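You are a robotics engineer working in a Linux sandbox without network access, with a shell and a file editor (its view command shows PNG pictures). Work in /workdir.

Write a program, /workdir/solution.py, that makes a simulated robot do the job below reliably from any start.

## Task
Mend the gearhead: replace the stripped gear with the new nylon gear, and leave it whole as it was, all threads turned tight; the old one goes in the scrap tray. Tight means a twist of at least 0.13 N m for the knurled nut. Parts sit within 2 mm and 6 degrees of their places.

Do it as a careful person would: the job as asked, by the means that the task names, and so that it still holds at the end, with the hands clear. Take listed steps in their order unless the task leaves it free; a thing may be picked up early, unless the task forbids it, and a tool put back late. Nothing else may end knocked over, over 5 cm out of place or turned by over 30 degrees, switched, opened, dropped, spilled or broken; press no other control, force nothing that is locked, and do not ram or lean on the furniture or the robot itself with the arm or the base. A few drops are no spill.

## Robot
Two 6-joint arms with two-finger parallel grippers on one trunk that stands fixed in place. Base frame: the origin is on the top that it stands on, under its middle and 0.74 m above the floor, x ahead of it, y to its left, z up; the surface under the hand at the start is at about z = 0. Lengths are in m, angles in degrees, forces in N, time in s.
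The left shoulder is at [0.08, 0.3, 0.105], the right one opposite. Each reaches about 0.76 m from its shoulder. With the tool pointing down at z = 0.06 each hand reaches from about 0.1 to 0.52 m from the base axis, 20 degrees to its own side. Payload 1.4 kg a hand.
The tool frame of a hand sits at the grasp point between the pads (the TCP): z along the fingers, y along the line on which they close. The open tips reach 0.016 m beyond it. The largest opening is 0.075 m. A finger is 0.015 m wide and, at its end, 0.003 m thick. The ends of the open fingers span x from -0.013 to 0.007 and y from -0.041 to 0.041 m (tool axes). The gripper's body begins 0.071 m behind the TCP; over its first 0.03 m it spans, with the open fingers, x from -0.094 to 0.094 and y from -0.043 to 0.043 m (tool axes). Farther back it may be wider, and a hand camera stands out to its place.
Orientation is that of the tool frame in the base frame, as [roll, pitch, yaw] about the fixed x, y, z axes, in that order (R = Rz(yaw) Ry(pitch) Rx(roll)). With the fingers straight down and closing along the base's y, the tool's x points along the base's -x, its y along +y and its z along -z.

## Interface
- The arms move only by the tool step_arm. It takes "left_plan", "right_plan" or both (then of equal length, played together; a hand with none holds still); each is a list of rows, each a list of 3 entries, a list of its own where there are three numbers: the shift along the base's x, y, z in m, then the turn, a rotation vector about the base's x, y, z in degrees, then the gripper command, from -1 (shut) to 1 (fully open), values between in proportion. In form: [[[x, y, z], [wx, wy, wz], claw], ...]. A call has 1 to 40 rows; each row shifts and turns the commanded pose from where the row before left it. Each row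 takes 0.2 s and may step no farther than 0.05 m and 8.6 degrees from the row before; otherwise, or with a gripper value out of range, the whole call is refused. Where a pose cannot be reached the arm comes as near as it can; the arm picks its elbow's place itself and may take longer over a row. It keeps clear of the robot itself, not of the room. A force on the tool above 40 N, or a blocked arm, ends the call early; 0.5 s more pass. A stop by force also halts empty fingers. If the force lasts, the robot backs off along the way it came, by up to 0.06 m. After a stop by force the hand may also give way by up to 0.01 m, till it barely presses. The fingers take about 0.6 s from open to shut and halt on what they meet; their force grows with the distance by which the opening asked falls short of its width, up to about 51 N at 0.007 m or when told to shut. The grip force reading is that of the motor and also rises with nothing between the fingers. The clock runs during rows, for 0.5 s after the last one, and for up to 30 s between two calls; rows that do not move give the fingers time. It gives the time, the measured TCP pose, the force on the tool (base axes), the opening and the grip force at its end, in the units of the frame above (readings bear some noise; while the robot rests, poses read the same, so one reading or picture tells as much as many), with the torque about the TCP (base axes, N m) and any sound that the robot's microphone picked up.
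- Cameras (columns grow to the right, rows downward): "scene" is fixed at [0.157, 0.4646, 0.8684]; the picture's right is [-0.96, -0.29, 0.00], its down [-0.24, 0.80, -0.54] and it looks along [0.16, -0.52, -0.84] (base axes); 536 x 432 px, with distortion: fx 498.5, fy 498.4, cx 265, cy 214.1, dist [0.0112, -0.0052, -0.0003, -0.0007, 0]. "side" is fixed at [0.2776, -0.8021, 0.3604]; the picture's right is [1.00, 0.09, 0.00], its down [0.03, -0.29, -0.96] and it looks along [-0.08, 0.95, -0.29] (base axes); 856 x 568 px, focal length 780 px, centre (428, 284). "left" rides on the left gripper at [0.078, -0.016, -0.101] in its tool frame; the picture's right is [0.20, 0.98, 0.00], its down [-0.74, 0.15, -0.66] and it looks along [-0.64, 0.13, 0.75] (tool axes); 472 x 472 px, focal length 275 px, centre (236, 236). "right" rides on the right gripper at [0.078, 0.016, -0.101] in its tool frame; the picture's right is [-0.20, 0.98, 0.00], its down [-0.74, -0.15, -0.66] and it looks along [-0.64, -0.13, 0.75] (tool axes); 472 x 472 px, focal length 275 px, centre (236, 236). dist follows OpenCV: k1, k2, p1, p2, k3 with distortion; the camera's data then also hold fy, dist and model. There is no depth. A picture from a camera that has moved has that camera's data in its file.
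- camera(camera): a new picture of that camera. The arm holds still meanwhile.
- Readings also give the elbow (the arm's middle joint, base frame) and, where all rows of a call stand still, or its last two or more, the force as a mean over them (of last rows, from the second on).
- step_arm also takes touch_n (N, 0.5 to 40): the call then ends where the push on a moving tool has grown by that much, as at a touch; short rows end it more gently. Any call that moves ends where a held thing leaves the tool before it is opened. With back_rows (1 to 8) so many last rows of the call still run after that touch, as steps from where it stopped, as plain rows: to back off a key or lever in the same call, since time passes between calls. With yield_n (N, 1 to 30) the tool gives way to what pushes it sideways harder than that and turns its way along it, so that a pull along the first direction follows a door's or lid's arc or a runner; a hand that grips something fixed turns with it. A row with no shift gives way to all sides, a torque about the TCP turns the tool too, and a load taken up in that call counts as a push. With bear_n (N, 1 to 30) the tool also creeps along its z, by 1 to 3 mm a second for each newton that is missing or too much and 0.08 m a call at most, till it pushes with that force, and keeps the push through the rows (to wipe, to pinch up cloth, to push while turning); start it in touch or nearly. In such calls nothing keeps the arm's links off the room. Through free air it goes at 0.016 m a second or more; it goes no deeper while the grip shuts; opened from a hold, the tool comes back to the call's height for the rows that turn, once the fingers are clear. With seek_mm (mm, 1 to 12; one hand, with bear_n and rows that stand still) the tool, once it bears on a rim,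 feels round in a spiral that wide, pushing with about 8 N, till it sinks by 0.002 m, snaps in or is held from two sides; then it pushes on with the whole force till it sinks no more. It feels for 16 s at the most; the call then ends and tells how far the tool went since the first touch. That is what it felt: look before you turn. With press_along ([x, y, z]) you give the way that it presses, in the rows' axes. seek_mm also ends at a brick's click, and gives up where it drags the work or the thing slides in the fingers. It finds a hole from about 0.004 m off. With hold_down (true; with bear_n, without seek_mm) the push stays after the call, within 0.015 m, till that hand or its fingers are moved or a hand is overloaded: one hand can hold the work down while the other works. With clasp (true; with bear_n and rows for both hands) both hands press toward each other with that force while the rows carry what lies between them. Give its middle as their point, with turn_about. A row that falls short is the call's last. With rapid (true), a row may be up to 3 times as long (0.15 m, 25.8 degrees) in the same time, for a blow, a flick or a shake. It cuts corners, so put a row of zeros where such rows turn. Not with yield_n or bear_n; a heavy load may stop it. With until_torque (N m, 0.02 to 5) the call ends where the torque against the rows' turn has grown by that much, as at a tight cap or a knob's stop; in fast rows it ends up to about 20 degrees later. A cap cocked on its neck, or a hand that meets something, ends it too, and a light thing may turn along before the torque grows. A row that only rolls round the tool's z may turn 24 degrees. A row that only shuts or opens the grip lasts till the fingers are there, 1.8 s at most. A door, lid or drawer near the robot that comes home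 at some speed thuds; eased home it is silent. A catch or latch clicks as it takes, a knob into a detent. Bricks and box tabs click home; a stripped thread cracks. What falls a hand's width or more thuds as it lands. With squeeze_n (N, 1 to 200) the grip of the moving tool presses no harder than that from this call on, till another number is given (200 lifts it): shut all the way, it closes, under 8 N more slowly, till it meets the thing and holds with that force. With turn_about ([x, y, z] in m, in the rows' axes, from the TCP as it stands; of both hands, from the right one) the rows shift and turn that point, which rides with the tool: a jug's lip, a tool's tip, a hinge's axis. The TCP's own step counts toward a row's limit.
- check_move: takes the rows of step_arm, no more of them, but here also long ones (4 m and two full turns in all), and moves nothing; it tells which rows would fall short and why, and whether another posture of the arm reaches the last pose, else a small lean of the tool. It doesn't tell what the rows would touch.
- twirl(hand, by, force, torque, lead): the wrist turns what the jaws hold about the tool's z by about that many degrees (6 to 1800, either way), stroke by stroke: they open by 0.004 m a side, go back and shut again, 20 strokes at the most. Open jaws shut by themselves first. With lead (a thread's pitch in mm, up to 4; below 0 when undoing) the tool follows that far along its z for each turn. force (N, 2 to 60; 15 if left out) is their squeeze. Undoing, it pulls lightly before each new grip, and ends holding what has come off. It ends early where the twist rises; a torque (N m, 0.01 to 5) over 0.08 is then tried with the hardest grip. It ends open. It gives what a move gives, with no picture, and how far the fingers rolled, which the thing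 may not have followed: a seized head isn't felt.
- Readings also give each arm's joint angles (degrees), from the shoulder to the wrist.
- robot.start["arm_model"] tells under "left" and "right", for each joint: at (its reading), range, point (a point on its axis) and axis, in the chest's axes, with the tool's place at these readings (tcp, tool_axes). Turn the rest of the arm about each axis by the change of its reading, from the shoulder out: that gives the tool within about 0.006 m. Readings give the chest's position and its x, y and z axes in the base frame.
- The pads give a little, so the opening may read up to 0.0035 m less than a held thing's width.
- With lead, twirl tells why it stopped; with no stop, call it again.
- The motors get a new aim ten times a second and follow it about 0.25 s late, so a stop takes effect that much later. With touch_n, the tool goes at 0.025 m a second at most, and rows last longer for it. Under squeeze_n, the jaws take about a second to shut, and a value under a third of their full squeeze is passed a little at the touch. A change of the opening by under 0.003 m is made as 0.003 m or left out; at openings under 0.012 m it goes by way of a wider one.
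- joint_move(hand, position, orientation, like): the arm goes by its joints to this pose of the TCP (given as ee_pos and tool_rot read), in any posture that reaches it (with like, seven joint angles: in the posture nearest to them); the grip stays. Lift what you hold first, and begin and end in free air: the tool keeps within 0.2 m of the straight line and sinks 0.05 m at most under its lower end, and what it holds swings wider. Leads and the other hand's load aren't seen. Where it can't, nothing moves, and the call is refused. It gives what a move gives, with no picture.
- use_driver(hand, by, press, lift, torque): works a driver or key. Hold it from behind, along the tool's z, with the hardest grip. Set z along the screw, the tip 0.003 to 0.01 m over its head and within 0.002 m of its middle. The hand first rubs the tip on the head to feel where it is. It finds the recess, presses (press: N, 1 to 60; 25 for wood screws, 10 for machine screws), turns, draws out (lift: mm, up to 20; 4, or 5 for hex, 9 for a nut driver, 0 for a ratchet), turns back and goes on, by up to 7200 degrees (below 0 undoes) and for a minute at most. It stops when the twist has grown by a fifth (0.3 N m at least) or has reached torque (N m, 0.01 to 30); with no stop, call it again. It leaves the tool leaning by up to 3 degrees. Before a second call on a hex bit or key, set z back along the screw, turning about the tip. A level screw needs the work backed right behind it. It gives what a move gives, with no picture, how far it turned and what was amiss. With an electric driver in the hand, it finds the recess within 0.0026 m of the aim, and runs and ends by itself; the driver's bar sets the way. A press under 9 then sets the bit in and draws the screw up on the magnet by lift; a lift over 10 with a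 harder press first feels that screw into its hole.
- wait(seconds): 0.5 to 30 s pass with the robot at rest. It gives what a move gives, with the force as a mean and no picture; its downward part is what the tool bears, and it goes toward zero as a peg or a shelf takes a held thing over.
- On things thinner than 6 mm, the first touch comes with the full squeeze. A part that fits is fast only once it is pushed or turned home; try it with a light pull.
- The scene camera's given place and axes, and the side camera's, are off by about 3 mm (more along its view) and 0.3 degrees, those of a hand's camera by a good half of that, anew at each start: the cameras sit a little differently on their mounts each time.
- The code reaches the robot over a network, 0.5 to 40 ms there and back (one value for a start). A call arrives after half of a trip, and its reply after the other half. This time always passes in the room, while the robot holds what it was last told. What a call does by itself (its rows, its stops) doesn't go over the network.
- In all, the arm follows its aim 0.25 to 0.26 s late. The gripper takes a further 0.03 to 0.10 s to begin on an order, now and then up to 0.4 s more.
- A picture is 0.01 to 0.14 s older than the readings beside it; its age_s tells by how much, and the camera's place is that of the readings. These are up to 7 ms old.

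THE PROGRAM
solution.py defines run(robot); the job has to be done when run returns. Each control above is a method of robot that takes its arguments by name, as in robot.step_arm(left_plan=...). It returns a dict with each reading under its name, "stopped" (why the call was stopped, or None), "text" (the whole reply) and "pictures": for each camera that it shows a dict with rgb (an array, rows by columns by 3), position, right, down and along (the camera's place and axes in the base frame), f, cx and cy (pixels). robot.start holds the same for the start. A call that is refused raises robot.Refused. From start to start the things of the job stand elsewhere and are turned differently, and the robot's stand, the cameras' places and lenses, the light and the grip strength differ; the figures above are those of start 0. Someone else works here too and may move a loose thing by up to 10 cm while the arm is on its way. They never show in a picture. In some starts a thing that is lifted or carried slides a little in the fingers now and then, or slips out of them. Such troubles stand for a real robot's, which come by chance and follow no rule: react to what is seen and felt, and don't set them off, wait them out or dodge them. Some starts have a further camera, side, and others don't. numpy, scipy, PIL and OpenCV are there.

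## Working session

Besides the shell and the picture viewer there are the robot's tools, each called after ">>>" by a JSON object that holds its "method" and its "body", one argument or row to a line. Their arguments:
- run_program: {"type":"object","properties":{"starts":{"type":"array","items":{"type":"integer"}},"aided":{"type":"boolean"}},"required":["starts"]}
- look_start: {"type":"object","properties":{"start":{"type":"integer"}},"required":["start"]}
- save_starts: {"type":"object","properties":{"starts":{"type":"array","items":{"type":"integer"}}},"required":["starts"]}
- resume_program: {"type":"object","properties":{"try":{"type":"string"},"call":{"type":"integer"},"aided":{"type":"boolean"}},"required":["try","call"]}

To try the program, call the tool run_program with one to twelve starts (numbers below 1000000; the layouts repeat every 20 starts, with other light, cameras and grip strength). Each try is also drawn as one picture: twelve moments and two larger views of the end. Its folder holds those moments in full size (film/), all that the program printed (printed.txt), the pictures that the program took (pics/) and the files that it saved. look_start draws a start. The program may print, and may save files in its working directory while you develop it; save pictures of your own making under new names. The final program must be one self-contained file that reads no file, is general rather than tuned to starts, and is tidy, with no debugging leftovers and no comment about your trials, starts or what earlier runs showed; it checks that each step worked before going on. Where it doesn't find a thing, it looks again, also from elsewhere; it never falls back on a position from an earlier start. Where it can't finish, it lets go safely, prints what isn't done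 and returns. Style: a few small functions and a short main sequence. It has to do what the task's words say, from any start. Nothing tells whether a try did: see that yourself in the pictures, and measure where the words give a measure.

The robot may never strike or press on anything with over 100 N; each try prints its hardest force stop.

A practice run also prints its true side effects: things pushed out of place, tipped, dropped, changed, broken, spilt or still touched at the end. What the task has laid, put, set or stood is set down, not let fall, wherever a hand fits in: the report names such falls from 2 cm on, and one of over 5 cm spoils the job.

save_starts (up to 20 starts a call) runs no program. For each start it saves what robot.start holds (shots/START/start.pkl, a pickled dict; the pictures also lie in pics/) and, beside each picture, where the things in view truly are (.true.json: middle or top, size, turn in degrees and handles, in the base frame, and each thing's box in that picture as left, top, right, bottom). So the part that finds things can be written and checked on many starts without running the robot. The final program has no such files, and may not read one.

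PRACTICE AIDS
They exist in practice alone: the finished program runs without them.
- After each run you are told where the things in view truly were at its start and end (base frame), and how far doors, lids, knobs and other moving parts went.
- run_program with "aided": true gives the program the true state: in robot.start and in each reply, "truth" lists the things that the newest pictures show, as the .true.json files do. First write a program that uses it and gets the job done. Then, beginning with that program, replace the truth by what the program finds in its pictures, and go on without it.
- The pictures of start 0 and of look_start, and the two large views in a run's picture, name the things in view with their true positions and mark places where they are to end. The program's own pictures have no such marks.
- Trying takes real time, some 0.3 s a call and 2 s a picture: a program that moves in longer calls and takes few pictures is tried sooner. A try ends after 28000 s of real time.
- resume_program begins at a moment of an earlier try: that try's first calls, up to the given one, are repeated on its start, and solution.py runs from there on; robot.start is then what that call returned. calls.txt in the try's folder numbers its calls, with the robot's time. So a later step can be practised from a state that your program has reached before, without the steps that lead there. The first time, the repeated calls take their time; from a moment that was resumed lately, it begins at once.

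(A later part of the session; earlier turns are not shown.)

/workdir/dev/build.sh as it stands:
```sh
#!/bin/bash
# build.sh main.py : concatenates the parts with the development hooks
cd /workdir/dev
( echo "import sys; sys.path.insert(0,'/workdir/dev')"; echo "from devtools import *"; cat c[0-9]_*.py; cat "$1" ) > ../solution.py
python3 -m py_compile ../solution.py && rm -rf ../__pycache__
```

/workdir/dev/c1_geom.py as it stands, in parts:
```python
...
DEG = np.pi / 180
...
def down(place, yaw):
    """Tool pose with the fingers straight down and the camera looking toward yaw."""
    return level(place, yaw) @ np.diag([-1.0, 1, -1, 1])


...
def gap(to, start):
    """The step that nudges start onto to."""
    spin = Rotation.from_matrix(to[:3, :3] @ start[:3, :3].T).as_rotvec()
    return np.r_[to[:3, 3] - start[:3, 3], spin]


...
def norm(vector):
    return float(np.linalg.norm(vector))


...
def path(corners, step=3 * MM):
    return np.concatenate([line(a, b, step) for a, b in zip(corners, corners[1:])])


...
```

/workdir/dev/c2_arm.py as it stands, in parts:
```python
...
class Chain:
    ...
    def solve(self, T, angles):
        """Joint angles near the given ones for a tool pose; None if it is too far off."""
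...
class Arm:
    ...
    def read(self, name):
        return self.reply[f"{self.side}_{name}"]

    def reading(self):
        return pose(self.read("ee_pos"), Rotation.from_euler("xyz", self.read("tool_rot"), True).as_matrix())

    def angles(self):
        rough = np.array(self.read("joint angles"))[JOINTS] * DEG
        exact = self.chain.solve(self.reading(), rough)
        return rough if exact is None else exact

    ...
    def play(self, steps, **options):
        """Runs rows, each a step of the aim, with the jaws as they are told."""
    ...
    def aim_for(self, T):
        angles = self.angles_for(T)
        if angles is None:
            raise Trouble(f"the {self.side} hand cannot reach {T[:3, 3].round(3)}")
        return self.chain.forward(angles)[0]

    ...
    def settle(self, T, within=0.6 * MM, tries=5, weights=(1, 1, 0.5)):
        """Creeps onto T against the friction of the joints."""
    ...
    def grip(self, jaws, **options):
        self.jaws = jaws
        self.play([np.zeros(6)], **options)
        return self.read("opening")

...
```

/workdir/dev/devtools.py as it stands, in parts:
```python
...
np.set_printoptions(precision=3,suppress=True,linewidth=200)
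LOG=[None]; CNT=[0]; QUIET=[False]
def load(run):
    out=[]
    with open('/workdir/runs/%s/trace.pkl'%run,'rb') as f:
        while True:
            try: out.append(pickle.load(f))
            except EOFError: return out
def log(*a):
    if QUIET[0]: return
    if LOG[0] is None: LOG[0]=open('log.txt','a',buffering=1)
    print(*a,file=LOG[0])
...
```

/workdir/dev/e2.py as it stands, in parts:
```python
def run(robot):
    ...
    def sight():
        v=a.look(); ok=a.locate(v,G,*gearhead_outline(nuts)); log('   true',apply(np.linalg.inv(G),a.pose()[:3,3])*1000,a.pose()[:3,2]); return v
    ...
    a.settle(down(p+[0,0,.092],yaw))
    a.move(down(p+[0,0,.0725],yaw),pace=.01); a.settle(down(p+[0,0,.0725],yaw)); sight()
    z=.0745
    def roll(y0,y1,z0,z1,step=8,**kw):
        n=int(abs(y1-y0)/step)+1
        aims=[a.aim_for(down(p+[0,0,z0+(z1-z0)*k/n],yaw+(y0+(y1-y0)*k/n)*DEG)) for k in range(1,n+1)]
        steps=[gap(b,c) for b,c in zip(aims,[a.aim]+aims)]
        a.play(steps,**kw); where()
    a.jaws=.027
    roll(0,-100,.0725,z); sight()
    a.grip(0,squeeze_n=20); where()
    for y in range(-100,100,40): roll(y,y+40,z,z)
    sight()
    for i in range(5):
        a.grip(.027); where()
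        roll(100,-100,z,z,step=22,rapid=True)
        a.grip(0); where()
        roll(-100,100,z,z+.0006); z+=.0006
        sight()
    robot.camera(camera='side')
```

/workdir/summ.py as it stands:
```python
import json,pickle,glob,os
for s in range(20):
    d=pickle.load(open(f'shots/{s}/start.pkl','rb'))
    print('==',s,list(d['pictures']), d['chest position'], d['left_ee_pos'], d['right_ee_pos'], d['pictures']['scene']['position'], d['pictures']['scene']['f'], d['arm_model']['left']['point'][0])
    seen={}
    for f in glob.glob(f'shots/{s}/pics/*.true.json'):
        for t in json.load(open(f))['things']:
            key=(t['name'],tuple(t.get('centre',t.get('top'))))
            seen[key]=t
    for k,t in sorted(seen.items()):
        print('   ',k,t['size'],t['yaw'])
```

```bash
cd /workdir; cat runs/008_start7/log.txt | sed 's/ | knurled nut \[3[04][01], -21.*//; s/{.rapid.: True}//; s/step_ r//' | cut -c1-150
```

```text
75  n3 d[ -0.3  -0.8 -22.3] w[-0.1  0.1 -0.1] g0.0  -> t123 [ 299.4 -135.7   89.7] F [0.2, -1.0, -0.1] Mz -0.04 o17.8 gf18 
     truth: knurled nut [298, -137, 74] t0 y94
76  n1 d[ 0.3  0.  -2.1] w[0.1 0.3 0.3] g0.0  -> t124 [ 300.  -135.7   86.2] F [-0.9, -0.4, -0.4] Mz -0.05 o17.8 gf18 
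     truth: knurled nut [298, -136, 71] t0 y95
77  n1 d[-0.2  0.   0.7] w[0.1 0.1 0.2] g0.0  -> t124 [ 300.1 -135.5   86.3] F [0.4, 0.0, 0.0] Mz 0.01 o17.8 gf19 
78  n1 d[-0.3 -0.1  0.6] w[0.1 0.2 0.2] g0.0  -> t125 [ 300.2 -135.2   86.3] F [-0.1, 0.4, 0.4] Mz -0.02 o17.8 gf19 
     truth: knurled nut [298, -136, 71] t1 y95
79  n1 d[-0.3 -0.4  0.6] w[ 0.   0.1 -0.1] g0.0  -> t126 [ 299.  -135.9   86.5] F [-2.2, -1.8, -1.5] Mz 0.0 o17.8 gf18 
80  n1 d[0.6 0.2 0.4] w[ 0.1 -0.4 -0.1] g0.0  -> t127 [ 299.5 -135.    86.2] F [0.3, -0.2, -0.9] Mz 0.0 o17.8 gf19 
     truth: knurled nut [298, -136, 70] t1 y95
81 camera right
  # locate share 0.63 n 198 [-0.1 -0.1 -0.1 -0.7  1.2  0.8]
   true [-20.01  -58.587  84.575] [-0.006  0.003 -1.   ]
82  n1 d[ 0.5 -0.4  0.7] w[-0.1 -0.3 -0.2] g0.0  -> t128 [ 300.2 -135.4   86. ] F [-0.4, -2.1, -1.3] Mz 0.01 o17.8 gf19 
83  n1 d[-0.1 -0.1  0.9] w[-0.1 -0.1 -0.1] g0.0  -> t129 [ 299.9 -135.4   86.3] F [-0.8, 0.3, -0.9] Mz 0.04 o17.8 gf19 
     truth: knurled nut [298, -136, 71] t1 y95
84  n1 d[ 0.1 -0.1  0.6] w[-0.1 -0.2 -0.1] g0.0  -> t129 [ 299.9 -135.2   87.6] F [0.9, -0.1, -0.6] Mz 0.02 o17.8 gf18 
     truth: knurled nut [299, -136, 72] t1 y94
85  n1 d[ 0.1 -0.2 -0.4] w[-0.   0.1  0.2] g0.0  -> t130 [ 300.5 -135.8   87.4] F [-0.4, 0.2, -0.2] Mz -0.01 o17.8 gf18 
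     truth: knurled nut [299, -136, 72] t1 y95
86  n1 d[-0.3  0.2 -0.2] w[-0.  -0.1 -0. ] g0.0  -> t131 [ 300.1 -134.6   87.5] F [-0.5, -0.2, 1.6] Mz 0.03 o17.8 gf19 
      at [-19.393 -58.178  85.856] yaw 133.9 [0.005 0.095] [ 43.317   3.365 109.713  66.027  90.096 -90.392]
87  n3 d[ 0.  0. -2.] w[0. 0. 0.] g0.0  -> t132 [ 300.1 -134.9   87. ] F [0.02, 0.4, 0.7] Mz 0.04 o17.8 gf19 
     truth: knurled nut [299, -136, 71] t1 y95
   nut [-19.461 -58.364  63.887]
88  n3 d[ 0.  0. -2.] w[0. 0. 0.] g0.0  -> t133 [ 299.8 -135.3   86.2] F [0.63, 0.32, 0.57] Mz 0.0 o17.8 gf19 
     truth: knurled nut [298, -137, 71] t1 y95
   nut [-19.796 -58.801  63.095]
89  n3 d[ 0.  0. -2.] w[0. 0. 0.] g0.0  -> t134 [ 300.  -134.6   85.5] F [-0.01, -0.66, 0.86] Mz 0.0 o17.8 gf18 
     truth: knurled nut [299, -136, 70] t1 y95
   nut [-19.545 -58.065  62.385]
90  n3 d[ 0.  0. -2.] w[0. 0. 0.] g0.0  -> t135 [ 299.4 -135.2   82.8] F [-0.14, -0.21, 0.69] Mz 0.02 o17.8 gf19 
     truth: knurled nut [298, -137, 67] t1 y95
   nut [-20.197 -58.733  59.699]
91  n3 d[ 0.  0. -2.] w[0. 0. 0.] g0.0  -> t136 [ 300.2 -135.4   80.8] F [0.75, 0.71, 1.92] Mz 0.01 o17.8 gf19 
     truth: knurled nut [298, -137, 65] t1 y95
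   nut [-19.363 -58.903  57.698]
92  n15 d[ 0.8  0.  -2. ] w[   2.3    1.3 -200.4] g0.0  -> t140 [ 300.3 -134.8   79.1] F [0.74, 0.51, 2.67] Mz 0.05 o17.8 gf19 
     truth: knurled nut [300, -139, 65] t0 y-105
   nut [-20.158 -57.316  56.728] yaw -99.9
93  n3 d[0. 0. 8.] w[0. 0. 0.] g0.0  -> t141 [ 299.7 -135.5   79.4] F [0.48, 1.76, -5.58] Mz 0.08 o17.8 gf18 
   nut [-20.823 -58.035  57.042]
94  n1 d[-0.  -0.  -4.5] w[-0.  0. -0.] g0.0  -> t142 [ 300.6 -135.1   79. ] F [0.4, -0.1, 1.8] Mz 0.03 o17.8 gf18 
95  n1 d[0. 0. 0.] w[0. 0. 0.] g27.0  -> t143 [ 300.3 -135.    79.2] F [0.49, 0.42, 0.29] Mz 0.05 o27.8 gf0 
96  n11 d[-0.8  1.1  0.7] w[ -2.3  -1.1 200. ] g27.0  -> t146 [ 300.4 -133.6   79.9] F [1.49, 1.68, 0.87] Mz 0.0 o27.8 gf0 
   nut [-19.296 -57.327  56.827] yaw 99.3
97  n1 d[0. 0. 0.] w[0. 0. 0.] g0.0 {'squeeze_n': 10} -> t147 [ 299.4 -134.6   80.2] F [0.09, -0.23, 0.0] Mz 0.03 o17.8 gf13 
     truth: knurled nut [301, -139, 65] t0 y-105
98  n15 d[ 0.8 -1.1 -2.2] w[   2.3    1.1 -200. ] g0.0  -> t151 [ 301.4 -137.4   78.5] F [1.49, 0.17, 0.62] Mz 0.02 o17.8 gf13 
     truth: knurled nut [300, -139, 64] t0 y56
   nut [-19.049 -60.319  56.145] yaw -99.8
99  n1 d[0. 0. 0.] w[0. 0. 0.] g27.0  -> t152 [ 301.2 -136.3   78.6] F [0.87, -0.06, 0.26] Mz 0.04 o26.6 gf0 
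100  n11 d[-0.8  1.1  1.7] w[ -2.3  -1.1 200. ] g27.0  -> t154 [ 299.9 -134.7   80.5] F [1.43, 1.5, 0.61] Mz 0.01 o26.6 gf0 
   nut [-19.823 -58.436  57.432] yaw 99.5
101  n1 d[0. 0. 0.] w[0. 0. 0.] g0.0 {'squeeze_n': 10} -> t156 [ 299.8 -134.9   80.5] F [0.55, -0.03, 0.21] Mz -0.02 o17.4 gf12 
102  n15 d[ 0.8 -1.1 -2.2] w[   2.3    1.1 -200. ] g0.0  -> t159 [ 301.5 -137.    78.3] F [1.62, 0.12, 1.66] Mz -0.05 o17.4 gf12 
     truth: knurled nut [300, -139, 64] t0 y-142
   nut [-19.017 -59.863  55.953] yaw -100.0
103  n1 d[0. 0. 0.] w[0. 0. 0.] g27.0  -> t160 [ 301.1 -136.6   78.4] F [1.5, 0.53, 0.62] Mz 0.03 o26.6 gf0 
104  n11 d[-0.8  1.1  1.7] w[ -2.3  -1.1 200. ] g27.0  -> t163 [ 300.4 -134.    79.6] F [1.78, 1.53, 0.71] Mz 0.01 o26.6 gf0 
   nut [-19.301 -57.668  56.524] yaw 99.5
105  n1 d[0. 0. 0.] w[0. 0. 0.] g0.0 {'squeeze_n': 10} -> t164 [ 299.7 -134.8   79.4] F [0.85, 0.81, 0.13] Mz -0.02 o18.1 gf7 
106  n15 d[ 0.8 -1.1 -2.2] w[   2.3    1.1 -200. ] g0.0  -> t168 [ 301.3 -137.    77.5] F [1.43, 0.22, 1.46] Mz 0.02 o18.1 gf8 
     truth: knurled nut [301, -139, 63] t0 y19
   nut [-19.161 -59.937  55.144] yaw -100.0
107  n1 d[0. 0. 0.] w[0. 0. 0.] g27.0  -> t169 [ 301.4 -136.9   77.4] F [0.26, -0.65, 0.41] Mz 0.01 o27.0 gf0 
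     truth: knurled nut [300, -139, 63] t0 y19
108  n11 d[-0.8  1.1  1.7] w[ -2.3  -1.1 200. ] g27.0  -> t172 [ 300.1 -134.2   79. ] F [1.79, 1.51, 0.42] Mz 0.0 o27.0 gf0 
   nut [-19.634 -57.905  55.931] yaw 99.5
109  n1 d[0. 0. 0.] w[0. 0. 0.] g0.0 {'squeeze_n': 10} -> t173 [ 299.3 -134.6   79.4] F [1.06, 0.12, -0.11] Mz -0.03 o17.8 gf13 
110  n15 d[ 0.8 -1.1 -2.2] w[   2.3    1.1 -200. ] g0.0  -> t176 [ 301.2 -136.5   77.5] F [1.31, -1.02, 1.79] Mz 0.02 o17.8 gf12 
     truth: knurled nut [301, -139, 62] t0 y-178
   nut [-19.293 -59.458  55.147] yaw -99.9
111  n1 d[0. 0. 0.] w[0. 0. 0.] g27.0  -> t177 [ 299.7 -136.7   76.5] F [0.43, -0.17, 0.19] Mz -0.03 o26.6 gf0 
     truth: knurled nut [300, -139, 62] t0 y-178
112  n11 d[-0.8  1.1  1.7] w[ -2.3  -1.1 200. ] g27.0  -> t180 [ 300.6 -134.6   77.9] F [0.83, 0.37, 0.24] Mz -0.02 o26.6 gf0 
   nut [-19.174 -58.398  54.847] yaw 99.3
113  n1 d[0. 0. 0.] w[0. 0. 0.] g0.0 {'squeeze_n': 10} -> t181 [ 299.8 -134.7   78. ] F [0.82, 0.17, 0.58] Mz 0.02 o17.4 gf13 
     truth: knurled nut [301, -139, 62] t0 y-178
114  n15 d[ 0.8 -1.1 -2.2] w[   2.3    1.1 -200. ] g0.0  -> t185 [ 301.3 -136.6   76.3] F [0.98, -0.34, 0.83] Mz 0.04 o17.4 gf12 
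     truth: knurled nut [301, -139, 62] t0 y-18
   nut [-19.173 -59.646  53.95 ] yaw -99.5
115  n1 d[0. 0. 0.] w[0. 0. 0.] g27.0  -> t186 [ 299.6 -136.1   75.3] F [0.28, 0.03, 0.39] Mz -0.01 o26.6 gf0 
     truth: knurled nut [300, -139, 62] t0 y-18
116  n11 d[-0.8  1.1  1.7] w[ -2.3  -1.1 200. ] g27.0  -> t188 [ 300.2 -133.9   78. ] F [1.46, 1.44, 0.13] Mz -0.01 o26.6 gf0 
   nut [-19.487 -57.569  54.922] yaw 99.7
117  n1 d[0. 0. 0.] w[0. 0. 0.] g0.0 {'squeeze_n': 10} -> t190 [ 299.4 -134.5   78. ] F [0.12, -0.06, -0.35] Mz 0.02 o17.8 gf13 
118  n15 d[ 0.8 -1.1 -2.2] w[   2.3    1.1 -200. ] g0.0  -> t193 [ 301.3 -137.1   76.4] F [1.64, 0.21, 1.59] Mz 0.0 o17.8 gf13 
     truth: knurled nut [300, -139, 61] t0 y144
   nut [-19.108 -60.11   54.04 ] yaw -99.7
119  n1 d[0. 0. 0.] w[0. 0. 0.] g27.0  -> t194 [ 301.3 -136.8   76.4] F [0.09, -0.33, 0.67] Mz 0.01 o26.6 gf0 
120  n11 d[-0.8  1.1  1.7] w[ -2.3  -1.1 200. ] g27.0  -> t197 [ 300.2 -133.5   77. ] F [1.62, 0.63, 0.56] Mz -0.03 o26.6 gf0 
   nut [-19.576 -57.209  53.936] yaw 99.6
121  n1 d[0. 0. 0.] w[0. 0. 0.] g0.0 {'squeeze_n': 10} -> t198 [ 299.3 -134.5   77.1] F [0.14, -0.79, 0.13] Mz 0.0 o17.8 gf12 
     truth: knurled nut [301, -139, 61] t0 y144
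122  n15 d[ 0.8 -1.1 -2.2] w[   2.3    1.1 -200. ] g0.0  -> t202 [ 301.4 -136.8   75.2] F [-0.09, -0.19, 1.12] Mz 0.01 o17.8 gf12 
     truth: knurled nut [301, -139, 61] t0 y-53
   nut [-19.071 -59.803  52.848] yaw -99.9
123  n1 d[0. 0. 0.] w[0. 0. 0.] g27.0  -> t203 [ 301.2 -136.6   75.3] F [-0.36, -0.61, -0.01] Mz 0.0 o26.6 gf0 
     truth: knurled nut [300, -139, 61] t0 y-53
124  n11 d[-0.8  1.1  1.7] w[ -2.3  -1.1 200. ] g27.0  -> t206 [ 299.2 -133.7   76.9] F [0.92, 1.08, 0.31] Mz 0.0 o26.6 gf0 
   nut [-20.602 -57.444  53.84 ] yaw 99.7
125  n1 d[0. 0. 0.] w[0. 0. 0.] g0.0 {'squeeze_n': 10} -> t207 [ 298.8 -134.2   76.9] F [1.0, 0.42, -0.17] Mz -0.02 o18.1 gf7 
126  n6 d[ 0.1  0.  -1.5] w[  0.6   0.4 -50. ] g0.0  -> t209 [ 299.9 -133.7   76. ] F [-1.36, -2.1, 0.2] Mz 0.02 o18.1 gf7 
     truth: knurled nut [301, -139, 61] t0 y-102
   nut [-19.677 -57.472  53.4  ] yaw 50.5
127  n6 d[ 0.3 -0.3 -0.4] w[  0.5   0.3 -50. ] g0.0  -> t210 [ 301.2 -135.2   75.5] F [-1.51, -2.34, 0.3] Mz 0.01 o18.1 gf7 
     truth: knurled nut [300, -139, 61] t0 y-151
   nut [-18.55  -58.766  53.286] yaw 0.5
128  n6 d[ 0.3 -0.5 -0.1] w[  0.5   0.2 -50. ] g0.0  -> t212 [ 302.6 -136.9   75.1] F [1.47, 0.37, 0.93] Mz 0.01 o18.1 gf7 
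     truth: knurled nut [301, -139, 60] t0 y159
   nut [-17.621 -60.109  53.024] yaw -49.6
129  n6 d[ 0.2 -0.4  0.3] w[  0.6   0.2 -50. ] g0.0  -> t214 [ 301.5 -137.4   75.2] F [1.04, -0.45, 0.87] Mz 0.05 o18.1 gf7 
     truth: knurled nut [301, -139, 60] t0 y108
   nut [-18.873 -60.442  52.838] yaw -99.7
130  n1 d[0. 0. 0.] w[0. 0. 0.] g27.0  -> t215 [ 301.8 -137.6   75.2] F [0.6, 0.42, 0.0] Mz 0.0 o27.0 gf0 
     truth: knurled nut [300, -139, 60] t0 y108
131  n11 d[-0.8  1.1  1.2] w[ -2.3  -1.1 200. ] g27.0  -> t218 [ 301.7 -132.8   76.6] F [1.85, 0.83, 0.68] Mz -0.03 o27.0 gf0 
   nut [-18.025 -56.571  53.532] yaw 99.6
132  n1 d[0. 0. 0.] w[0. 0. 0.] g0.0 {'squeeze_n': 10} -> t219 [ 299.8 -134.7   77.1] F [0.93, 0.39, 0.25] Mz 0.0 o17.8 gf13 
133  n6 d[ 0.1  0.  -1.5] w[  0.6   0.4 -50. ] g0.0  -> t221 [ 300.3 -135.4   75.7] F [-1.45, -1.78, 0.14] Mz 0.02 o17.8 gf13 
     truth: knurled nut [300, -139, 60] t0 y61
   nut [-19.338 -59.311  53.125] yaw 50.4
134  n6 d[ 0.3 -0.3 -0.4] w[  0.5   0.3 -50. ] g0.0  -> t222 [ 300.7 -135.7   75.3] F [-0.71, -1.38, 0.27] Mz 0.05 o17.8 gf13 
     truth: knurled nut [301, -139, 60] t0 y11
   nut [-19.219 -59.279  53.112] yaw 0.4
135  n6 d[ 0.3 -0.5 -0.1] w[  0.5   0.2 -50. ] g0.0  -> t224 [ 301.6 -136.2   74.9] F [2.09, 0.1, 0.48] Mz 0.03 o17.8 gf13 
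     truth: knurled nut [301, -139, 60] t0 y-38
   nut [-18.738 -59.59   52.843] yaw -49.6
136  n6 d[ 0.2 -0.4  0.3] w[  0.6   0.2 -50. ] g0.0  -> t226 [ 301.6 -137.2   74.9] F [0.08, 0.05, 0.13] Mz -0.02 o17.8 gf12 
     truth: knurled nut [301, -139, 60] t0 y-86
   nut [-18.94  -60.229  52.567] yaw -99.6
137  n1 d[0. 0. 0.] w[0. 0. 0.] g27.0  -> t227 [ 301.2 -135.9   75.2] F [0.02, 0.13, -0.38] Mz -0.04 o26.6 gf0 
     truth: knurled nut [300, -139, 60] t0 y-86
138  n11 d[-0.8  1.1  1.2] w[ -2.3  -1.1 200. ] g27.0  -> t229 [ 301.3 -133.4   75.4] F [0.98, 0.88, -0.41] Mz -0.05 o26.6 gf0 
   nut [-18.465 -57.215  52.343] yaw 99.5
139  n1 d[0. 0. 0.] w[0. 0. 0.] g0.0 {'squeeze_n': 10} -> t231 [ 299.5 -134.4   75.8] F [1.09, 0.43, 0.04] Mz 0.01 o17.8 gf6 
140  n6 d[ 0.1  0.  -1.5] w[  0.6   0.4 -50. ] g0.0  -> t232 [ 299.9 -135.    74.8] F [-0.45, -1.32, -0.05] Mz 0.05 o17.8 gf6 
     truth: knurled nut [300, -139, 60] t0 y-135
   nut [-19.627 -58.913  52.211] yaw 50.4
141  n6 d[ 0.3 -0.3 -0.4] w[  0.5   0.3 -50. ] g0.0  -> t234 [ 302.8 -133.7   74.5] F [0.81, -0.96, 0.42] Mz 0.05 o17.8 gf6 
     truth: knurled nut [300, -139, 60] t0 y-158
   nut [-16.838 -57.253  52.265] yaw 0.7
142  n6 d[ 0.3 -0.5 -0.1] w[  0.5   0.2 -50. ] g0.0  -> t237 [ 306.2 -137.3   74.2] F [1.81, -1.1, 0.82] Mz 0.05 o17.4 gf10 
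     truth: knurled nut [300, -139, 60] t0 y-163
   nut [-13.631 -60.599  52.076] yaw -49.8
143  n6 d[ 0.2 -0.4  0.3] w[  0.6   0.2 -50. ] g0.0  -> t239 [ 306.7 -154.3   73.8] F [-0.3, 0.1, 0.4] Mz 0.0 o0.0 gf0 stopped in row 5 (right hand): 
     truth: knurled nut [300, -139, 60] t0 y-161
   nut [-13.43  -78.758  51.575] yaw -100.4
144  n1 d[0. 0. 0.] w[0. 0. 0.] g27.0  -> t240 [ 306.5 -153.5   73.7] F [0.64, 0.26, 0.38] Mz 0.02 o27.0 gf0 
145  n11 d[-6.5 19.   2.3] w[  2.7   1.  200.5] g27.0  -> t243 [ 301.2 -132.4   75.7] F [1.71, 1.18, 0.53] Mz -0.02 o27.0 gf0 
     truth: knurled nut [301, -21, 60] t0 y-90 | knurled nut [340, -139, 60] t0 y-90
   nut [-18.055 -56.85   52.63 ] yaw 99.9
146  n1 d[0. 0. 0.] w[0. 0. 0.] g0.0 {'squeeze_n': 20} -> t244 [ 299.1 -134.1   75.2] F [0.28, -0.44, 0.4] Mz -0.03 o17.8 gf19 
     truth: knurled nut [300, -21, 60] t0 y-90 | knurled nut [301, -139, 60] t0 y-161 | knurled nut [339, -139, 60] t0 y-90
147  n6 d[ 0.1  0.  -1.5] w[  0.6   0.4 -50. ] g0.0  -> t246 [ 300.5 -131.3   74.3] F [-1.91, -1.94, 0.18] Mz 0.04 o17.4 gf18 
     truth: knurled nut [300, -139, 59] t0 y-175 | knurled nut [339, -21, 60] t0 y-90 | output gear [320, -110, 51] t1 y-90
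   nut [-19.22  -55.607  51.745] yaw 51.0
148  n6 d[ 0.3 -0.3 -0.4] w[  0.5   0.3 -50. ] g0.0  -> t248 [ 306.6 -128.1   74.9] F [-0.28, 0.34, -0.92] Mz 0.96 o18.1 gf21 
     truth: knurled nut [340, -139, 60] t0 y-90
   nut [-13.093 -51.487  52.614] yaw 6.3
149  n6 d[ 0.3 -0.5 -0.1] w[  0.5   0.2 -50. ] g0.0  -> t250 [ 309.4 -105.5   76.6] F [1.25, 6.15, -0.1] Mz 0.02 o9.2 gf27 stopped in row 6 (right han
     truth: knurled nut [300, -139, 59] t0 y-174 | knurled nut [339, -139, 60] t0 y-90 | knurled nut [339, -21, 60] t0 y-90 | output gear [320, -110, 
   nut [-10.559 -26.16   54.408] yaw -49.6
150  n6 d[ -8.4 -30.9  -2.3] w[ -5.6   1.7 -50.4] g0.0  -> t252 [ 314.1 -101.3   78.3] F [3.45, 11.5, 0.01] Mz 0.1 o9.2 gf27 
     truth: output gear [320, -110, 51] t1 y-105
   nut [ -5.646 -20.999  55.894] yaw -98.1
151  n1 d[0. 0. 0.] w[0. 0. 0.] g27.0  -> t253 [ 311.2 -113.2   76.4] F [1.42, 6.3, -0.88] Mz -0.01 o27.0 gf0 
     truth: output gear [320, -110, 51] t1 y-106
152  n11 d[-0.8  1.1  1.7] w[ -2.3  -1.1 200. ] g27.0  -> t256 [ 300.  -137.8   75.1] F [0.88, 0.87, 0.43] Mz -0.04 o27.0 gf0 
     truth: output gear [320, -110, 51] t0 y-98
   nut [-19.539 -61.124  52.009] yaw 99.6
153  n1 d[0. 0. 0.] w[0. 0. 0.] g0.0 {'squeeze_n': 20} -> t257 [ 301.3 -136.9   74.9] F [0.93, 0.01, 0.13] Mz 0.05 o17.8 gf19 
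154  n6 d[ 0.1  0.  -1.5] w[  0.6   0.4 -50. ] g0.0  -> t259 [ 300.8 -135.6   74.2] F [-1.15, -0.7, 0.11] Mz 0.07 o17.4 gf19 
     truth: knurled nut [300, -139, 59] t0 y-176
   nut [-18.522 -59.141  51.563] yaw 51.0
155  n6 d[ 0.3 -0.3 -0.4] w[  0.5   0.3 -50. ] g0.0  -> t260 [ 300.2 -137.1   74. ] F [-1.71, -0.45, -0.2] Mz 0.1 o17.8 gf19 
     truth: knurled nut [300, -139, 59] t0 y-177
   nut [-19.562 -60.621  51.79 ] yaw 1.1
156  n6 d[ 0.3 -0.5 -0.1] w[  0.5   0.2 -50. ] g0.0  -> t262 [ 300.9 -137.6   73.7] F [1.41, 1.52, 0.3] Mz 0.11 o17.4 gf18 
   nut [-19.528 -60.68   51.658] yaw -48.7
157  n6 d[ 0.2 -0.4  0.3] w[  0.6   0.2 -50. ] g0.0  -> t264 [ 301.6 -137.7   73.9] F [2.46, 1.76, 0.34] Mz 0.02 o17.4 gf18 
   nut [-19.154 -60.239  51.616] yaw -99.3
158 camera right
  # locate share 0.73 n 126 [-0.9  0.2 -0.   0.3  0.5  5.3]
   true [-19.486 -59.828  73.056] [-0.012 -0.    -1.   ]
```

```bash
cd /workdir/dev; python3 - <<'E'
s=open('e2.py').read()
s=s[:s.index("    a.jaws=.027")]+"""    a.jaws=.027
    def tr():
        n=min((t for t in robot.last['truth'] if t['name']=='knurled nut'),key=lambda t:norm(np.array(t['centre'][:2])-p[:2]))
        return n['yaw']
    def step(y0,y1,**kw):
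        n=int(abs(y1-y0)/8.1)+1
        aims=[a.aim_for(down(p+[0,0,z],yaw+(y0+(y1-y0)*k/n)*DEG)) for k in range(1,n+1)]
        QUIET[1]=True
        a.play([gap(b,c) for b,c in zip(aims,[a.aim]+aims)],**kw)
        QUIET[1]=False
        g=gap(a.aim,a.reading()); q=a.chain.solve(a.aim,a.angles())
        log('y %d lag %.2f j6 %.2f'%(y1,g[5]/DEG,(q-a.angles())[5]/DEG),'Mz',a.read('moment')[2],'F',a.read('wrist_force'),'off',(g[:3]@a.aim[:3,:3]*1000).round(1),'nut',tr(),'gf %.0f o %.1f'%(a.read('finger_force'),a.read('opening')*1000),a.reply['stopped'] or '',[v for k,v in a.reply.items() if 'sound' in k or 'heard' in k])
    roll(0,40,.0725,z); a.settle(down(p+[0,0,z],yaw+40*DEG)); sight()
    a.grip(0); a.play([np.zeros(6)]*3)
    for y in range(40,100,4): step(y,y+4)
    for y in range(100,-60,-4):
        step(y,y-4)
        if norm(gap(a.aim,a.reading())[:2])>.007: break
    sight()
"""
open('e5.py','w').write(s)
s=open('devtools.py').read()
s=s.replace("QUIET=[False]","QUIET=[False,False]").replace("if QUIET[0]: return","if any(QUIET): return")
open('devtools.py','w').write(s)
E
./build.sh e5.py
```

```text
(no output)
```

>>> {"method": "resume_program", "body": {
  "try": "005_start7",
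  "call": 14,
  "aided": true
}}

```text
start 7: the program ran to its end; ended at 58 s after 65 calls; force stops 0; side effects: gh nut is still touched; picture: runs/009_start7/film.png
truly, at the start (base frame, m): gearhead cover middle [0.32, -0.08, 0.041], turned -90.0 degrees; new nylon gear middle [0.152, -0.1, 0.008], turned 56.0 degrees; output gear middle [0.32, -0.11, 0.051], turned -90.0 degrees; knurled nut middle [0.3, -0.021, 0.06], turned -90.0 degrees; knurled nut middle [0.34, -0.021, 0.06], turned -90.0 degrees; knurled nut middle [0.3, -0.139, 0.06], turned -90.0 degrees; knurled nut middle [0.339, -0.139, 0.06], turned -90.0 degrees; scrap top [0.428, 0.192, 0.004], turned -107.0 degrees; scrap tray middle [0.428, 0.192, 0.018], turned -107.0 degrees; parts tray middle [0.39, -0.41, 0.01], turned -90.0 degrees; gearhead leaflet middle [0.647, -0.122, 0.133], turned -86.0 degrees; taped stock carton middle [0.695, -0.53, 0.055], turned -94.0 degrees
truly, at the end (base frame, m): gearhead cover middle [0.32, -0.08, 0.041], turned -90.0 degrees; new nylon gear middle [0.152, -0.1, 0.008], turned 56.0 degrees; output gear middle [0.32, -0.11, 0.051], turned -90.0 degrees; knurled nut middle [0.3, -0.021, 0.06], turned -90.0 degrees; knurled nut middle [0.339, -0.021, 0.06], turned -90.0 degrees; knurled nut middle [0.3, -0.139, 0.059], turned -132.0 degrees; knurled nut middle [0.339, -0.139, 0.06], turned -90.0 degrees; scrap top [0.428, 0.192, 0.004], turned -107.0 degrees; scrap tray middle [0.428, 0.192, 0.018], turned -107.0 degrees; parts tray middle [0.39, -0.41, 0.01], turned -90.0 degrees; gearhead leaflet middle [0.647, -0.122, 0.133], turned -86.0 degrees
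```

```bash
cd /workdir; cat runs/009_start7/log.txt | cut -c1-150
```

```text
15 step_ r n6 d[-1.  -0.3  3.8] w[-0.2 -0.3 40. ] g27.0  -> t12 [ 300.4 -136.6   72.8] F [2.2, 1.7, 0.7] Mz -0.03 o27.4 gf0 
      at [-19.318 -59.837  72.505] yaw 73.7 [ 0.007 -0.2  ] [ 39.195  12.452 102.617  64.465  90.165 -34.211]
16 step_ r n1 d[-0.2  0.7  1.6] w[0.2 0.  0.1] g27.0  -> t13 [ 299.3 -136.5   73.2] F [-0.9, -0.8, -0.6] Mz -0.01 o27.4 gf0 
17 step_ r n1 d[0.7 0.6 1.3] w[ 0.3 -0.2  0. ] g27.0  -> t14 [ 301.  -134.6   75.3] F [-0.1, 0.0, -1.0] Mz 0.0 o27.4 gf0 
18 step_ r n1 d[-0.6 -0.9 -0.4] w[0.  0.1 0. ] g27.0  -> t15 [ 301.1 -134.5   75.4] F [-0.2, 0.0, -1.2] Mz -0.01 o27.4 gf0 
19 step_ r n1 d[-0.7 -1.  -0.5] w[0.  0.1 0. ] g27.0  -> t15 [ 300.2 -134.9   75.2] F [-0.2, 0.3, 0.1] Mz -0.01 o27.4 gf0 
20 step_ r n1 d[-0.  -0.7 -0.3] w[0.  0.1 0. ] g27.0  -> t16 [ 299.6 -136.2   74.7] F [0.7, -0.4, 0.3] Mz -0.01 o27.4 gf0 
21 camera right
  # locate share 0.90 n 199 [ 0.2 -0.1 -0.1  0.2  0.1  0.1]
   true [-19.87  -59.49   74.275] [ 0.001 -0.002 -1.   ]
22 step_ r n1 d[0. 0. 0.] w[0. 0. 0.] g0.0  -> t17 [ 299.9 -136.3   74.6] F [1.18, 1.03, 0.99] Mz -0.01 o17.0 gf51 
     truth: knurled nut [301, -21, 60] t0 y-90 | knurled nut [340, -139, 60] t0 y-90
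23 step_ r n3 d[0. 0. 0.] w[0. 0. 0.] g0.0  -> t18 [ 299.9 -136.3   74.6] F [1.02, 1.01, -0.09] Mz 0.0 o17.0 gf51 
     truth: knurled nut [300, -21, 60] t0 y-90 | knurled nut [301, -139, 60] t0 y-90 | knurled nut [339, -139, 60] t0 y-90
y 44 lag 1.13 j6 -1.09 Mz -0.03 F [-0.6, -0.6, -1.0] off [-0.3 -0.4 -0.3] nut -87.0 gf 51 o 17.0  []
y 48 lag 0.93 j6 -0.87 Mz -0.1 F [-3.9, -0.6, -0.7] off [-0.3 -0.8 -0.3] nut -83.0 gf 51 o 17.0  []
y 52 lag 0.83 j6 -0.89 Mz -0.05 F [2.5, 0.7, 1.6] off [ 0.  -0.  -0.1] nut -79.0 gf 52 o 17.0  []
y 56 lag 1.13 j6 -0.96 Mz -0.07 F [-2.7, -0.2, -0.5] off [-0.8 -0.1 -0.2] nut -75.0 gf 52 o 17.0  []
y 60 lag 0.93 j6 -0.89 Mz -0.02 F [-0.4, -0.4, -0.3] off [ 0.1  0.  -0.1] nut -71.0 gf 51 o 17.0  []
y 64 lag 0.43 j6 -0.45 Mz -0.04 F [-3.3, -2.4, 0.6] off [-0.2 -0.1  0.1] nut -67.0 gf 51 o 17.0  []
y 68 lag 1.03 j6 -0.87 Mz -0.04 F [0.3, 1.5, 2.5] off [-0.3  0.5 -0.1] nut -63.0 gf 51 o 17.0  []
y 72 lag 0.63 j6 -0.64 Mz -0.06 F [0.1, -0.1, 0.3] off [ 0.1  0.2 -0. ] nut -59.0 gf 51 o 17.0  []
y 76 lag 0.53 j6 -0.35 Mz -0.05 F [1.3, 2.1, 0.9] off [-0.   0.4  0.1] nut -55.0 gf 51 o 17.0  []
y 80 lag 0.73 j6 -0.45 Mz -0.06 F [-2.4, -1.2, 1.2] off [-0.7  0.3 -0.2] nut -51.0 gf 51 o 17.0  []
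y 84 lag 1.03 j6 -0.89 Mz 0.01 F [0.5, 0.2, 1.6] off [-0.   0.5  0.1] nut -48.0 gf 51 o 17.0  []
y 88 lag 0.83 j6 -0.71 Mz -0.05 F [-0.1, -1.1, 0.7] off [-0.3  0.4  0.2] nut -44.0 gf 51 o 17.0  []
y 92 lag 0.83 j6 -0.83 Mz -0.03 F [0.4, -1.3, -0.4] off [0.  0.4 0.3] nut -40.0 gf 51 o 17.0  []
y 96 lag 0.73 j6 -0.64 Mz -0.05 F [0.5, 0.2, 0.0] off [0.1 0.4 0.2] nut -36.0 gf 51 o 17.0  []
y 100 lag 0.83 j6 -0.78 Mz -0.05 F [1.0, 0.2, 1.3] off [0.1 0.8 0.4] nut -32.0 gf 51 o 17.0  []
y 96 lag -0.37 j6 0.42 Mz 0.03 F [-1.1, -2.4, 0.2] off [0.  0.6 0.3] nut -34.0 gf 51 o 17.0  []
y 92 lag -0.67 j6 0.80 Mz 0.05 F [0.0, -0.4, -0.1] off [-0.3  0.5  0.2] nut -38.0 gf 51 o 17.0  []
y 88 lag -0.37 j6 0.34 Mz 0.06 F [-2.8, -4.5, -0.7] off [-0.2  0.1  0.4] nut -42.0 gf 51 o 17.0  []
y 84 lag -0.67 j6 0.64 Mz 0.03 F [-0.3, -0.1, 0.5] off [-0.6  0.4  0.5] nut -46.0 gf 51 o 17.0  []
y 80 lag -0.37 j6 0.28 Mz 0.06 F [-2.0, -1.9, -0.1] off [-0.7  0.1  0.3] nut -50.0 gf 52 o 17.0  []
y 76 lag -0.47 j6 0.35 Mz 0.04 F [1.4, 0.6, -0.5] off [-0.7  0.3  0.6] nut -54.0 gf 51 o 17.0  []
y 72 lag -0.67 j6 0.67 Mz 0.06 F [-2.4, -0.6, 0.1] off [-1.1  0.2  0.2] nut -58.0 gf 51 o 17.0  []
y 68 lag -0.77 j6 0.44 Mz 0.13 F [-0.7, -1.1, -0.5] off [0.1 0.1 0.3] nut -62.0 gf 51 o 17.0  []
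y 64 lag -0.87 j6 0.78 Mz 0.07 F [-0.5, -0.2, 0.3] off [-0.9  0.4 -0.1] nut -66.0 gf 51 o 17.0  []
y 60 lag -0.47 j6 0.33 Mz 0.02 F [-0.8, -1.2, 0.7] off [-1.3  0.3  0. ] nut -70.0 gf 51 o 17.0  []
y 56 lag -0.47 j6 0.27 Mz 0.04 F [-2.5, -2.4, -0.2] off [-1.5 -0.1  0.1] nut -74.0 gf 51 o 17.0  []
y 52 lag -0.57 j6 0.47 Mz 0.01 F [-2.0, 0.4, -0.7] off [-1.3  0.3  0. ] nut -78.0 gf 51 o 17.0  []
y 48 lag -0.77 j6 0.59 Mz 0.02 F [0.2, -0.3, 0.5] off [-1.2  0.5  0.2] nut -82.0 gf 51 o 17.0  []
y 44 lag -0.67 j6 0.50 Mz 0.06 F [0.6, 1.0, 2.1] off [-1.1  0.6  0.1] nut -86.0 gf 51 o 17.0  []
y 40 lag -0.87 j6 0.58 Mz 0.07 F [-0.8, -2.3, 0.5] off [-1.4  0.2 -0. ] nut -90.0 gf 51 o 17.0  []
y 36 lag -1.07 j6 0.75 Mz 0.08 F [-1.7, -1.7, 0.1] off [-1.3  0.4 -0.1] nut -93.0 gf 51 o 17.0  []
y 32 lag -1.37 j6 0.82 Mz 0.11 F [-1.5, -4.2, -0.6] off [-0.7 -0.9 -0.2] nut -97.0 gf 51 o 17.0  []
y 28 lag -1.57 j6 1.19 Mz 0.09 F [1.0, 1.1, 0.2] off [-0.7  0.7 -0.2] nut -101.0 gf 51 o 17.0  []
y 24 lag -1.57 j6 1.16 Mz 0.2 F [3.0, 1.1, -0.6] off [-0.3  0.6 -0.2] nut -105.0 gf 51 o 17.0  []
y 20 lag -1.87 j6 1.45 Mz 0.12 F [0.1, -0.1, 1.4] off [-0.4  0.7 -0.3] nut -108.0 gf 51 o 17.0  []
y 16 lag -2.16 j6 1.68 Mz 0.16 F [2.0, 0.5, 0.2] off [-0.5  0.8 -0.3] nut -112.0 gf 51 o 17.0  []
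y 12 lag -2.26 j6 1.81 Mz 0.32 F [3.1, 0.3, 1.1] off [-0.2  0.6 -0.3] nut -116.0 gf 51 o 17.0  []
y 8 lag -2.47 j6 1.96 Mz 0.23 F [0.4, -0.9, 1.5] off [-1.5  0.9 -0.1] nut -119.0 gf 51 o 17.0  []
y 4 lag -2.97 j6 2.46 Mz 0.23 F [0.1, -0.1, 0.3] off [-0.5  0.8 -0.5] nut -122.0 gf 51 o 17.0  []
y 0 lag -3.07 j6 2.59 Mz 0.26 F [-0.4, -0.5, 0.4] off [-0.7  0.9 -0.6] nut -125.0 gf 51 o 17.0  []
y -4 lag -3.37 j6 2.87 Mz 0.49 F [-3.1, -0.5, -0.7] off [-0.8  1.2 -0.6] nut -128.0 gf 51 o 17.0  []
y -8 lag -3.56 j6 2.98 Mz 0.37 F [1.2, -0.2, 1.2] off [ 0.1  0.9 -0.5] nut -130.0 gf 51 o 17.0  []
y -12 lag -3.36 j6 2.74 Mz 0.32 F [0.9, -0.6, -0.6] off [ 0.3  0.9 -0.6] nut -130.0 gf 51 o 17.4  []
y -16 lag -2.57 j6 2.32 Mz 0.19 F [-2.2, 1.0, 1.1] off [ 0.2  1.1 -0.6] nut -130.0 gf 51 o 17.4  []
y -20 lag -2.17 j6 1.77 Mz 0.29 F [2.0, -1.4, 5.4] off [ 1.   0.1 -1. ] nut -130.0 gf 51 o 17.4  []
y -24 lag -1.97 j6 1.61 Mz 0.21 F [-1.4, -3.5, -0.4] off [-0.2  0.8 -0.7] nut -130.0 gf 50 o 17.0  []
y -28 lag -1.97 j6 1.79 Mz 0.1 F [-2.9, -1.1, -0.4] off [ 1.   0.9 -0.9] nut -130.0 gf 51 o 17.0  []
y -32 lag -2.47 j6 2.27 Mz 0.21 F [1.8, 0.2, 1.2] off [ 0.9  0.7 -0.8] nut -131.0 gf 51 o 17.0  []
y -36 lag -3.07 j6 2.83 Mz 0.26 F [0.7, -0.1, 1.9] off [ 1.2  0.9 -0.9] nut -131.0 gf 51 o 17.0  []
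y -40 lag -3.37 j6 3.01 Mz 0.41 F [1.3, 0.4, 1.6] off [ 1.2  0.8 -0.8] nut -131.0 gf 51 o 17.0  []
y -44 lag -2.87 j6 2.49 Mz 0.28 F [2.8, -0.2, 0.9] off [ 1.   0.7 -0.8] nut -131.0 gf 51 o 17.4  []
y -48 lag -2.77 j6 2.40 Mz 0.25 F [-1.1, 0.8, -5.3] off [-0.1  1.5 -0.4] nut -132.0 gf 50 o 17.4  []
y -52 lag -2.27 j6 1.82 Mz 0.17 F [-1.0, -0.3, 0.1] off [ 0.7  0.9 -0.9] nut -132.0 gf 51 o 17.4  []
y -56 lag -1.97 j6 1.65 Mz 0.13 F [0.9, -0.4, 1.6] off [ 0.3  0.7 -0.8] nut -132.0 gf 51 o 17.0  []
y -60 lag -2.07 j6 1.72 Mz 0.16 F [1.2, -1.0, -0.4] off [ 0.8  0.7 -1. ] nut -132.0 gf 51 o 17.0  []
79 camera right
  # locate share 0.92 n 183 [-0.6  0.1 -0.1  0.1  0.9  5.9]
   true [-19.47  -59.529  73.392] [ 0.002 -0.012 -1.   ]
```

```bash
cd /workdir; python3 - <<'E'
import sys; sys.path.insert(0,'dev')
import devtools,cv2,numpy as np
tr=devtools.load('009_start7'); print(set(k for _,_,r in tr for k in r))
tr=devtools.load('008_start7'); print(set(k for _,_,r in tr for k in r)-set(k for _,_,r in devtools.load('009_start7') for k in r)); print([r['stopped'] for _,_,r in tr if r.get('stopped')])
import glob
ims=[cv2.resize(cv2.imread(glob.glob(f'shots/{s}/pics/*scene.png')[0]),None,fx=.72,fy=.72,interpolation=cv2.INTER_AREA) for s in range(20)]
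h=min(i.shape[0] for i in ims); w=min(i.shape[1] for i in ims); print(set(i.shape for i in ims))
ims=[cv2.resize(i,(386,311)) for i in ims]
cv2.imwrite('pics/z1.png',np.vstack([np.hstack(ims[i:i+5]) for i in range(0,20,5)]))
E
python3 summ.py | cut -c1-260 | head -24
```

```text
{'right_tool_rot', 'taken', 'right_moment', 'chest position', 'left_opening', 'right_elbow', 'left_elbow', 'left_tool_rot', 'left_finger_force', 'chest axes', 'pictures', 'left_wrist_force', 'left_moment', 'left_joint angles', 'right_mean force', 'right_joint angles', 'right_finger_force', 'left_mean force', "right joints allow a turn about the tool's z of", 'stopped', 'truth', 'arm_model', 'text', 'right_wrist_force', 'right_opening', 'left_ee_pos', 'right_ee_pos', 'clock'}
{'stopped in row 5 (right hand)', 'stopped in row 6 (right hand)'}
['stopped in row 5 (right hand): the held thing left the tool; the commanded pose is now the measured one', 'stopped in row 6 (right hand): the held thing left the tool; the commanded pose is now the measured one']
{(311, 386, 3)}
== 0 ['scene', 'right', 'left', 'side'] [-0.0001, -0.0001, 0.1051] [0.3974, 0.2964, 0.1209] [0.3956, -0.2962, 0.1216] [0.157  0.4646 0.8684] 498.5 [0.06, 0.3, -0.0409]
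    ('gearhead cover', (0.32, -0.08, 0.041)) [0.136, 0.058, 0.034] -90.0
    ('gearhead leaflet', (0.548, -0.09, 0.133)) [0.42, 0.193, 0.265] -102.0
    ('knurled nut', (0.3, -0.139, 0.06)) [0.019, 0.019, 0.013] -90.0
    ('knurled nut', (0.3, -0.021, 0.06)) [0.019, 0.019, 0.013] -90.0
    ('knurled nut', (0.339, -0.139, 0.06)) [0.019, 0.019, 0.013] -90.0
    ('knurled nut', (0.34, -0.021, 0.06)) [0.019, 0.019, 0.013] -90.0
    ('new nylon gear', (0.258, -0.239, 0.008)) [0.042, 0.042, 0.015] -179.0
    ('output gear', (0.32, -0.11, 0.051)) [0.044, 0.044, 0.052] -90.0
    ('parts tray', (0.39, -0.41, 0.01)) [0.13, 0.1, 0.02] -90.0
    ('scrap', (0.481, 0.233, 0.004)) [0.124, 0.094] -128.0
    ('scrap tray', (0.481, 0.233, 0.018)) [0.13, 0.1, 0.035] -128.0
    ('taped stock carton', (0.695, -0.53, 0.055)) [0.24, 0.16, 0.11] -94.0
== 1 ['scene', 'right', 'left', 'side'] [0.0002, 0.0001, 0.105] [0.4001, 0.2963, 0.1024] [0.3992, -0.2965, 0.1188] [-0.2213  0.4503  0.6819] 501.4 [0.06, 0.3, -0.0409]
    ('gearhead cover', (0.27, -0.08, 0.041)) [0.136, 0.058, 0.034] -90.0
    ('gearhead leaflet', (0.578, -0.012, 0.133)) [0.42, 0.193, 0.265] -77.0
    ('knurled nut', (0.25, -0.139, 0.06)) [0.019, 0.019, 0.013] -90.0
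    ('knurled nut', (0.25, -0.021, 0.06)) [0.019, 0.019, 0.013] -90.0
    ('knurled nut', (0.289, -0.139, 0.06)) [0.019, 0.019, 0.013] -90.0
    ('knurled nut', (0.29, -0.021, 0.06)) [0.019, 0.019, 0.013] -90.0
    ('new nylon gear', (0.372, 0.007, 0.008)) [0.042, 0.042, 0.015] -176.0
    ('output gear', (0.27, -0.11, 0.051)) [0.044, 0.044, 0.052] -90.0
    ('parts tray', (0.34, -0.41, 0.01)) [0.13, 0.1, 0.02] -90.0
    ('scrap', (0.209, 0.162, 0.004)) [0.124, 0.094] -56.0Exception ignored on flushing sys.stdout:
BrokenPipeError: [Errno 32] Broken pipe
```

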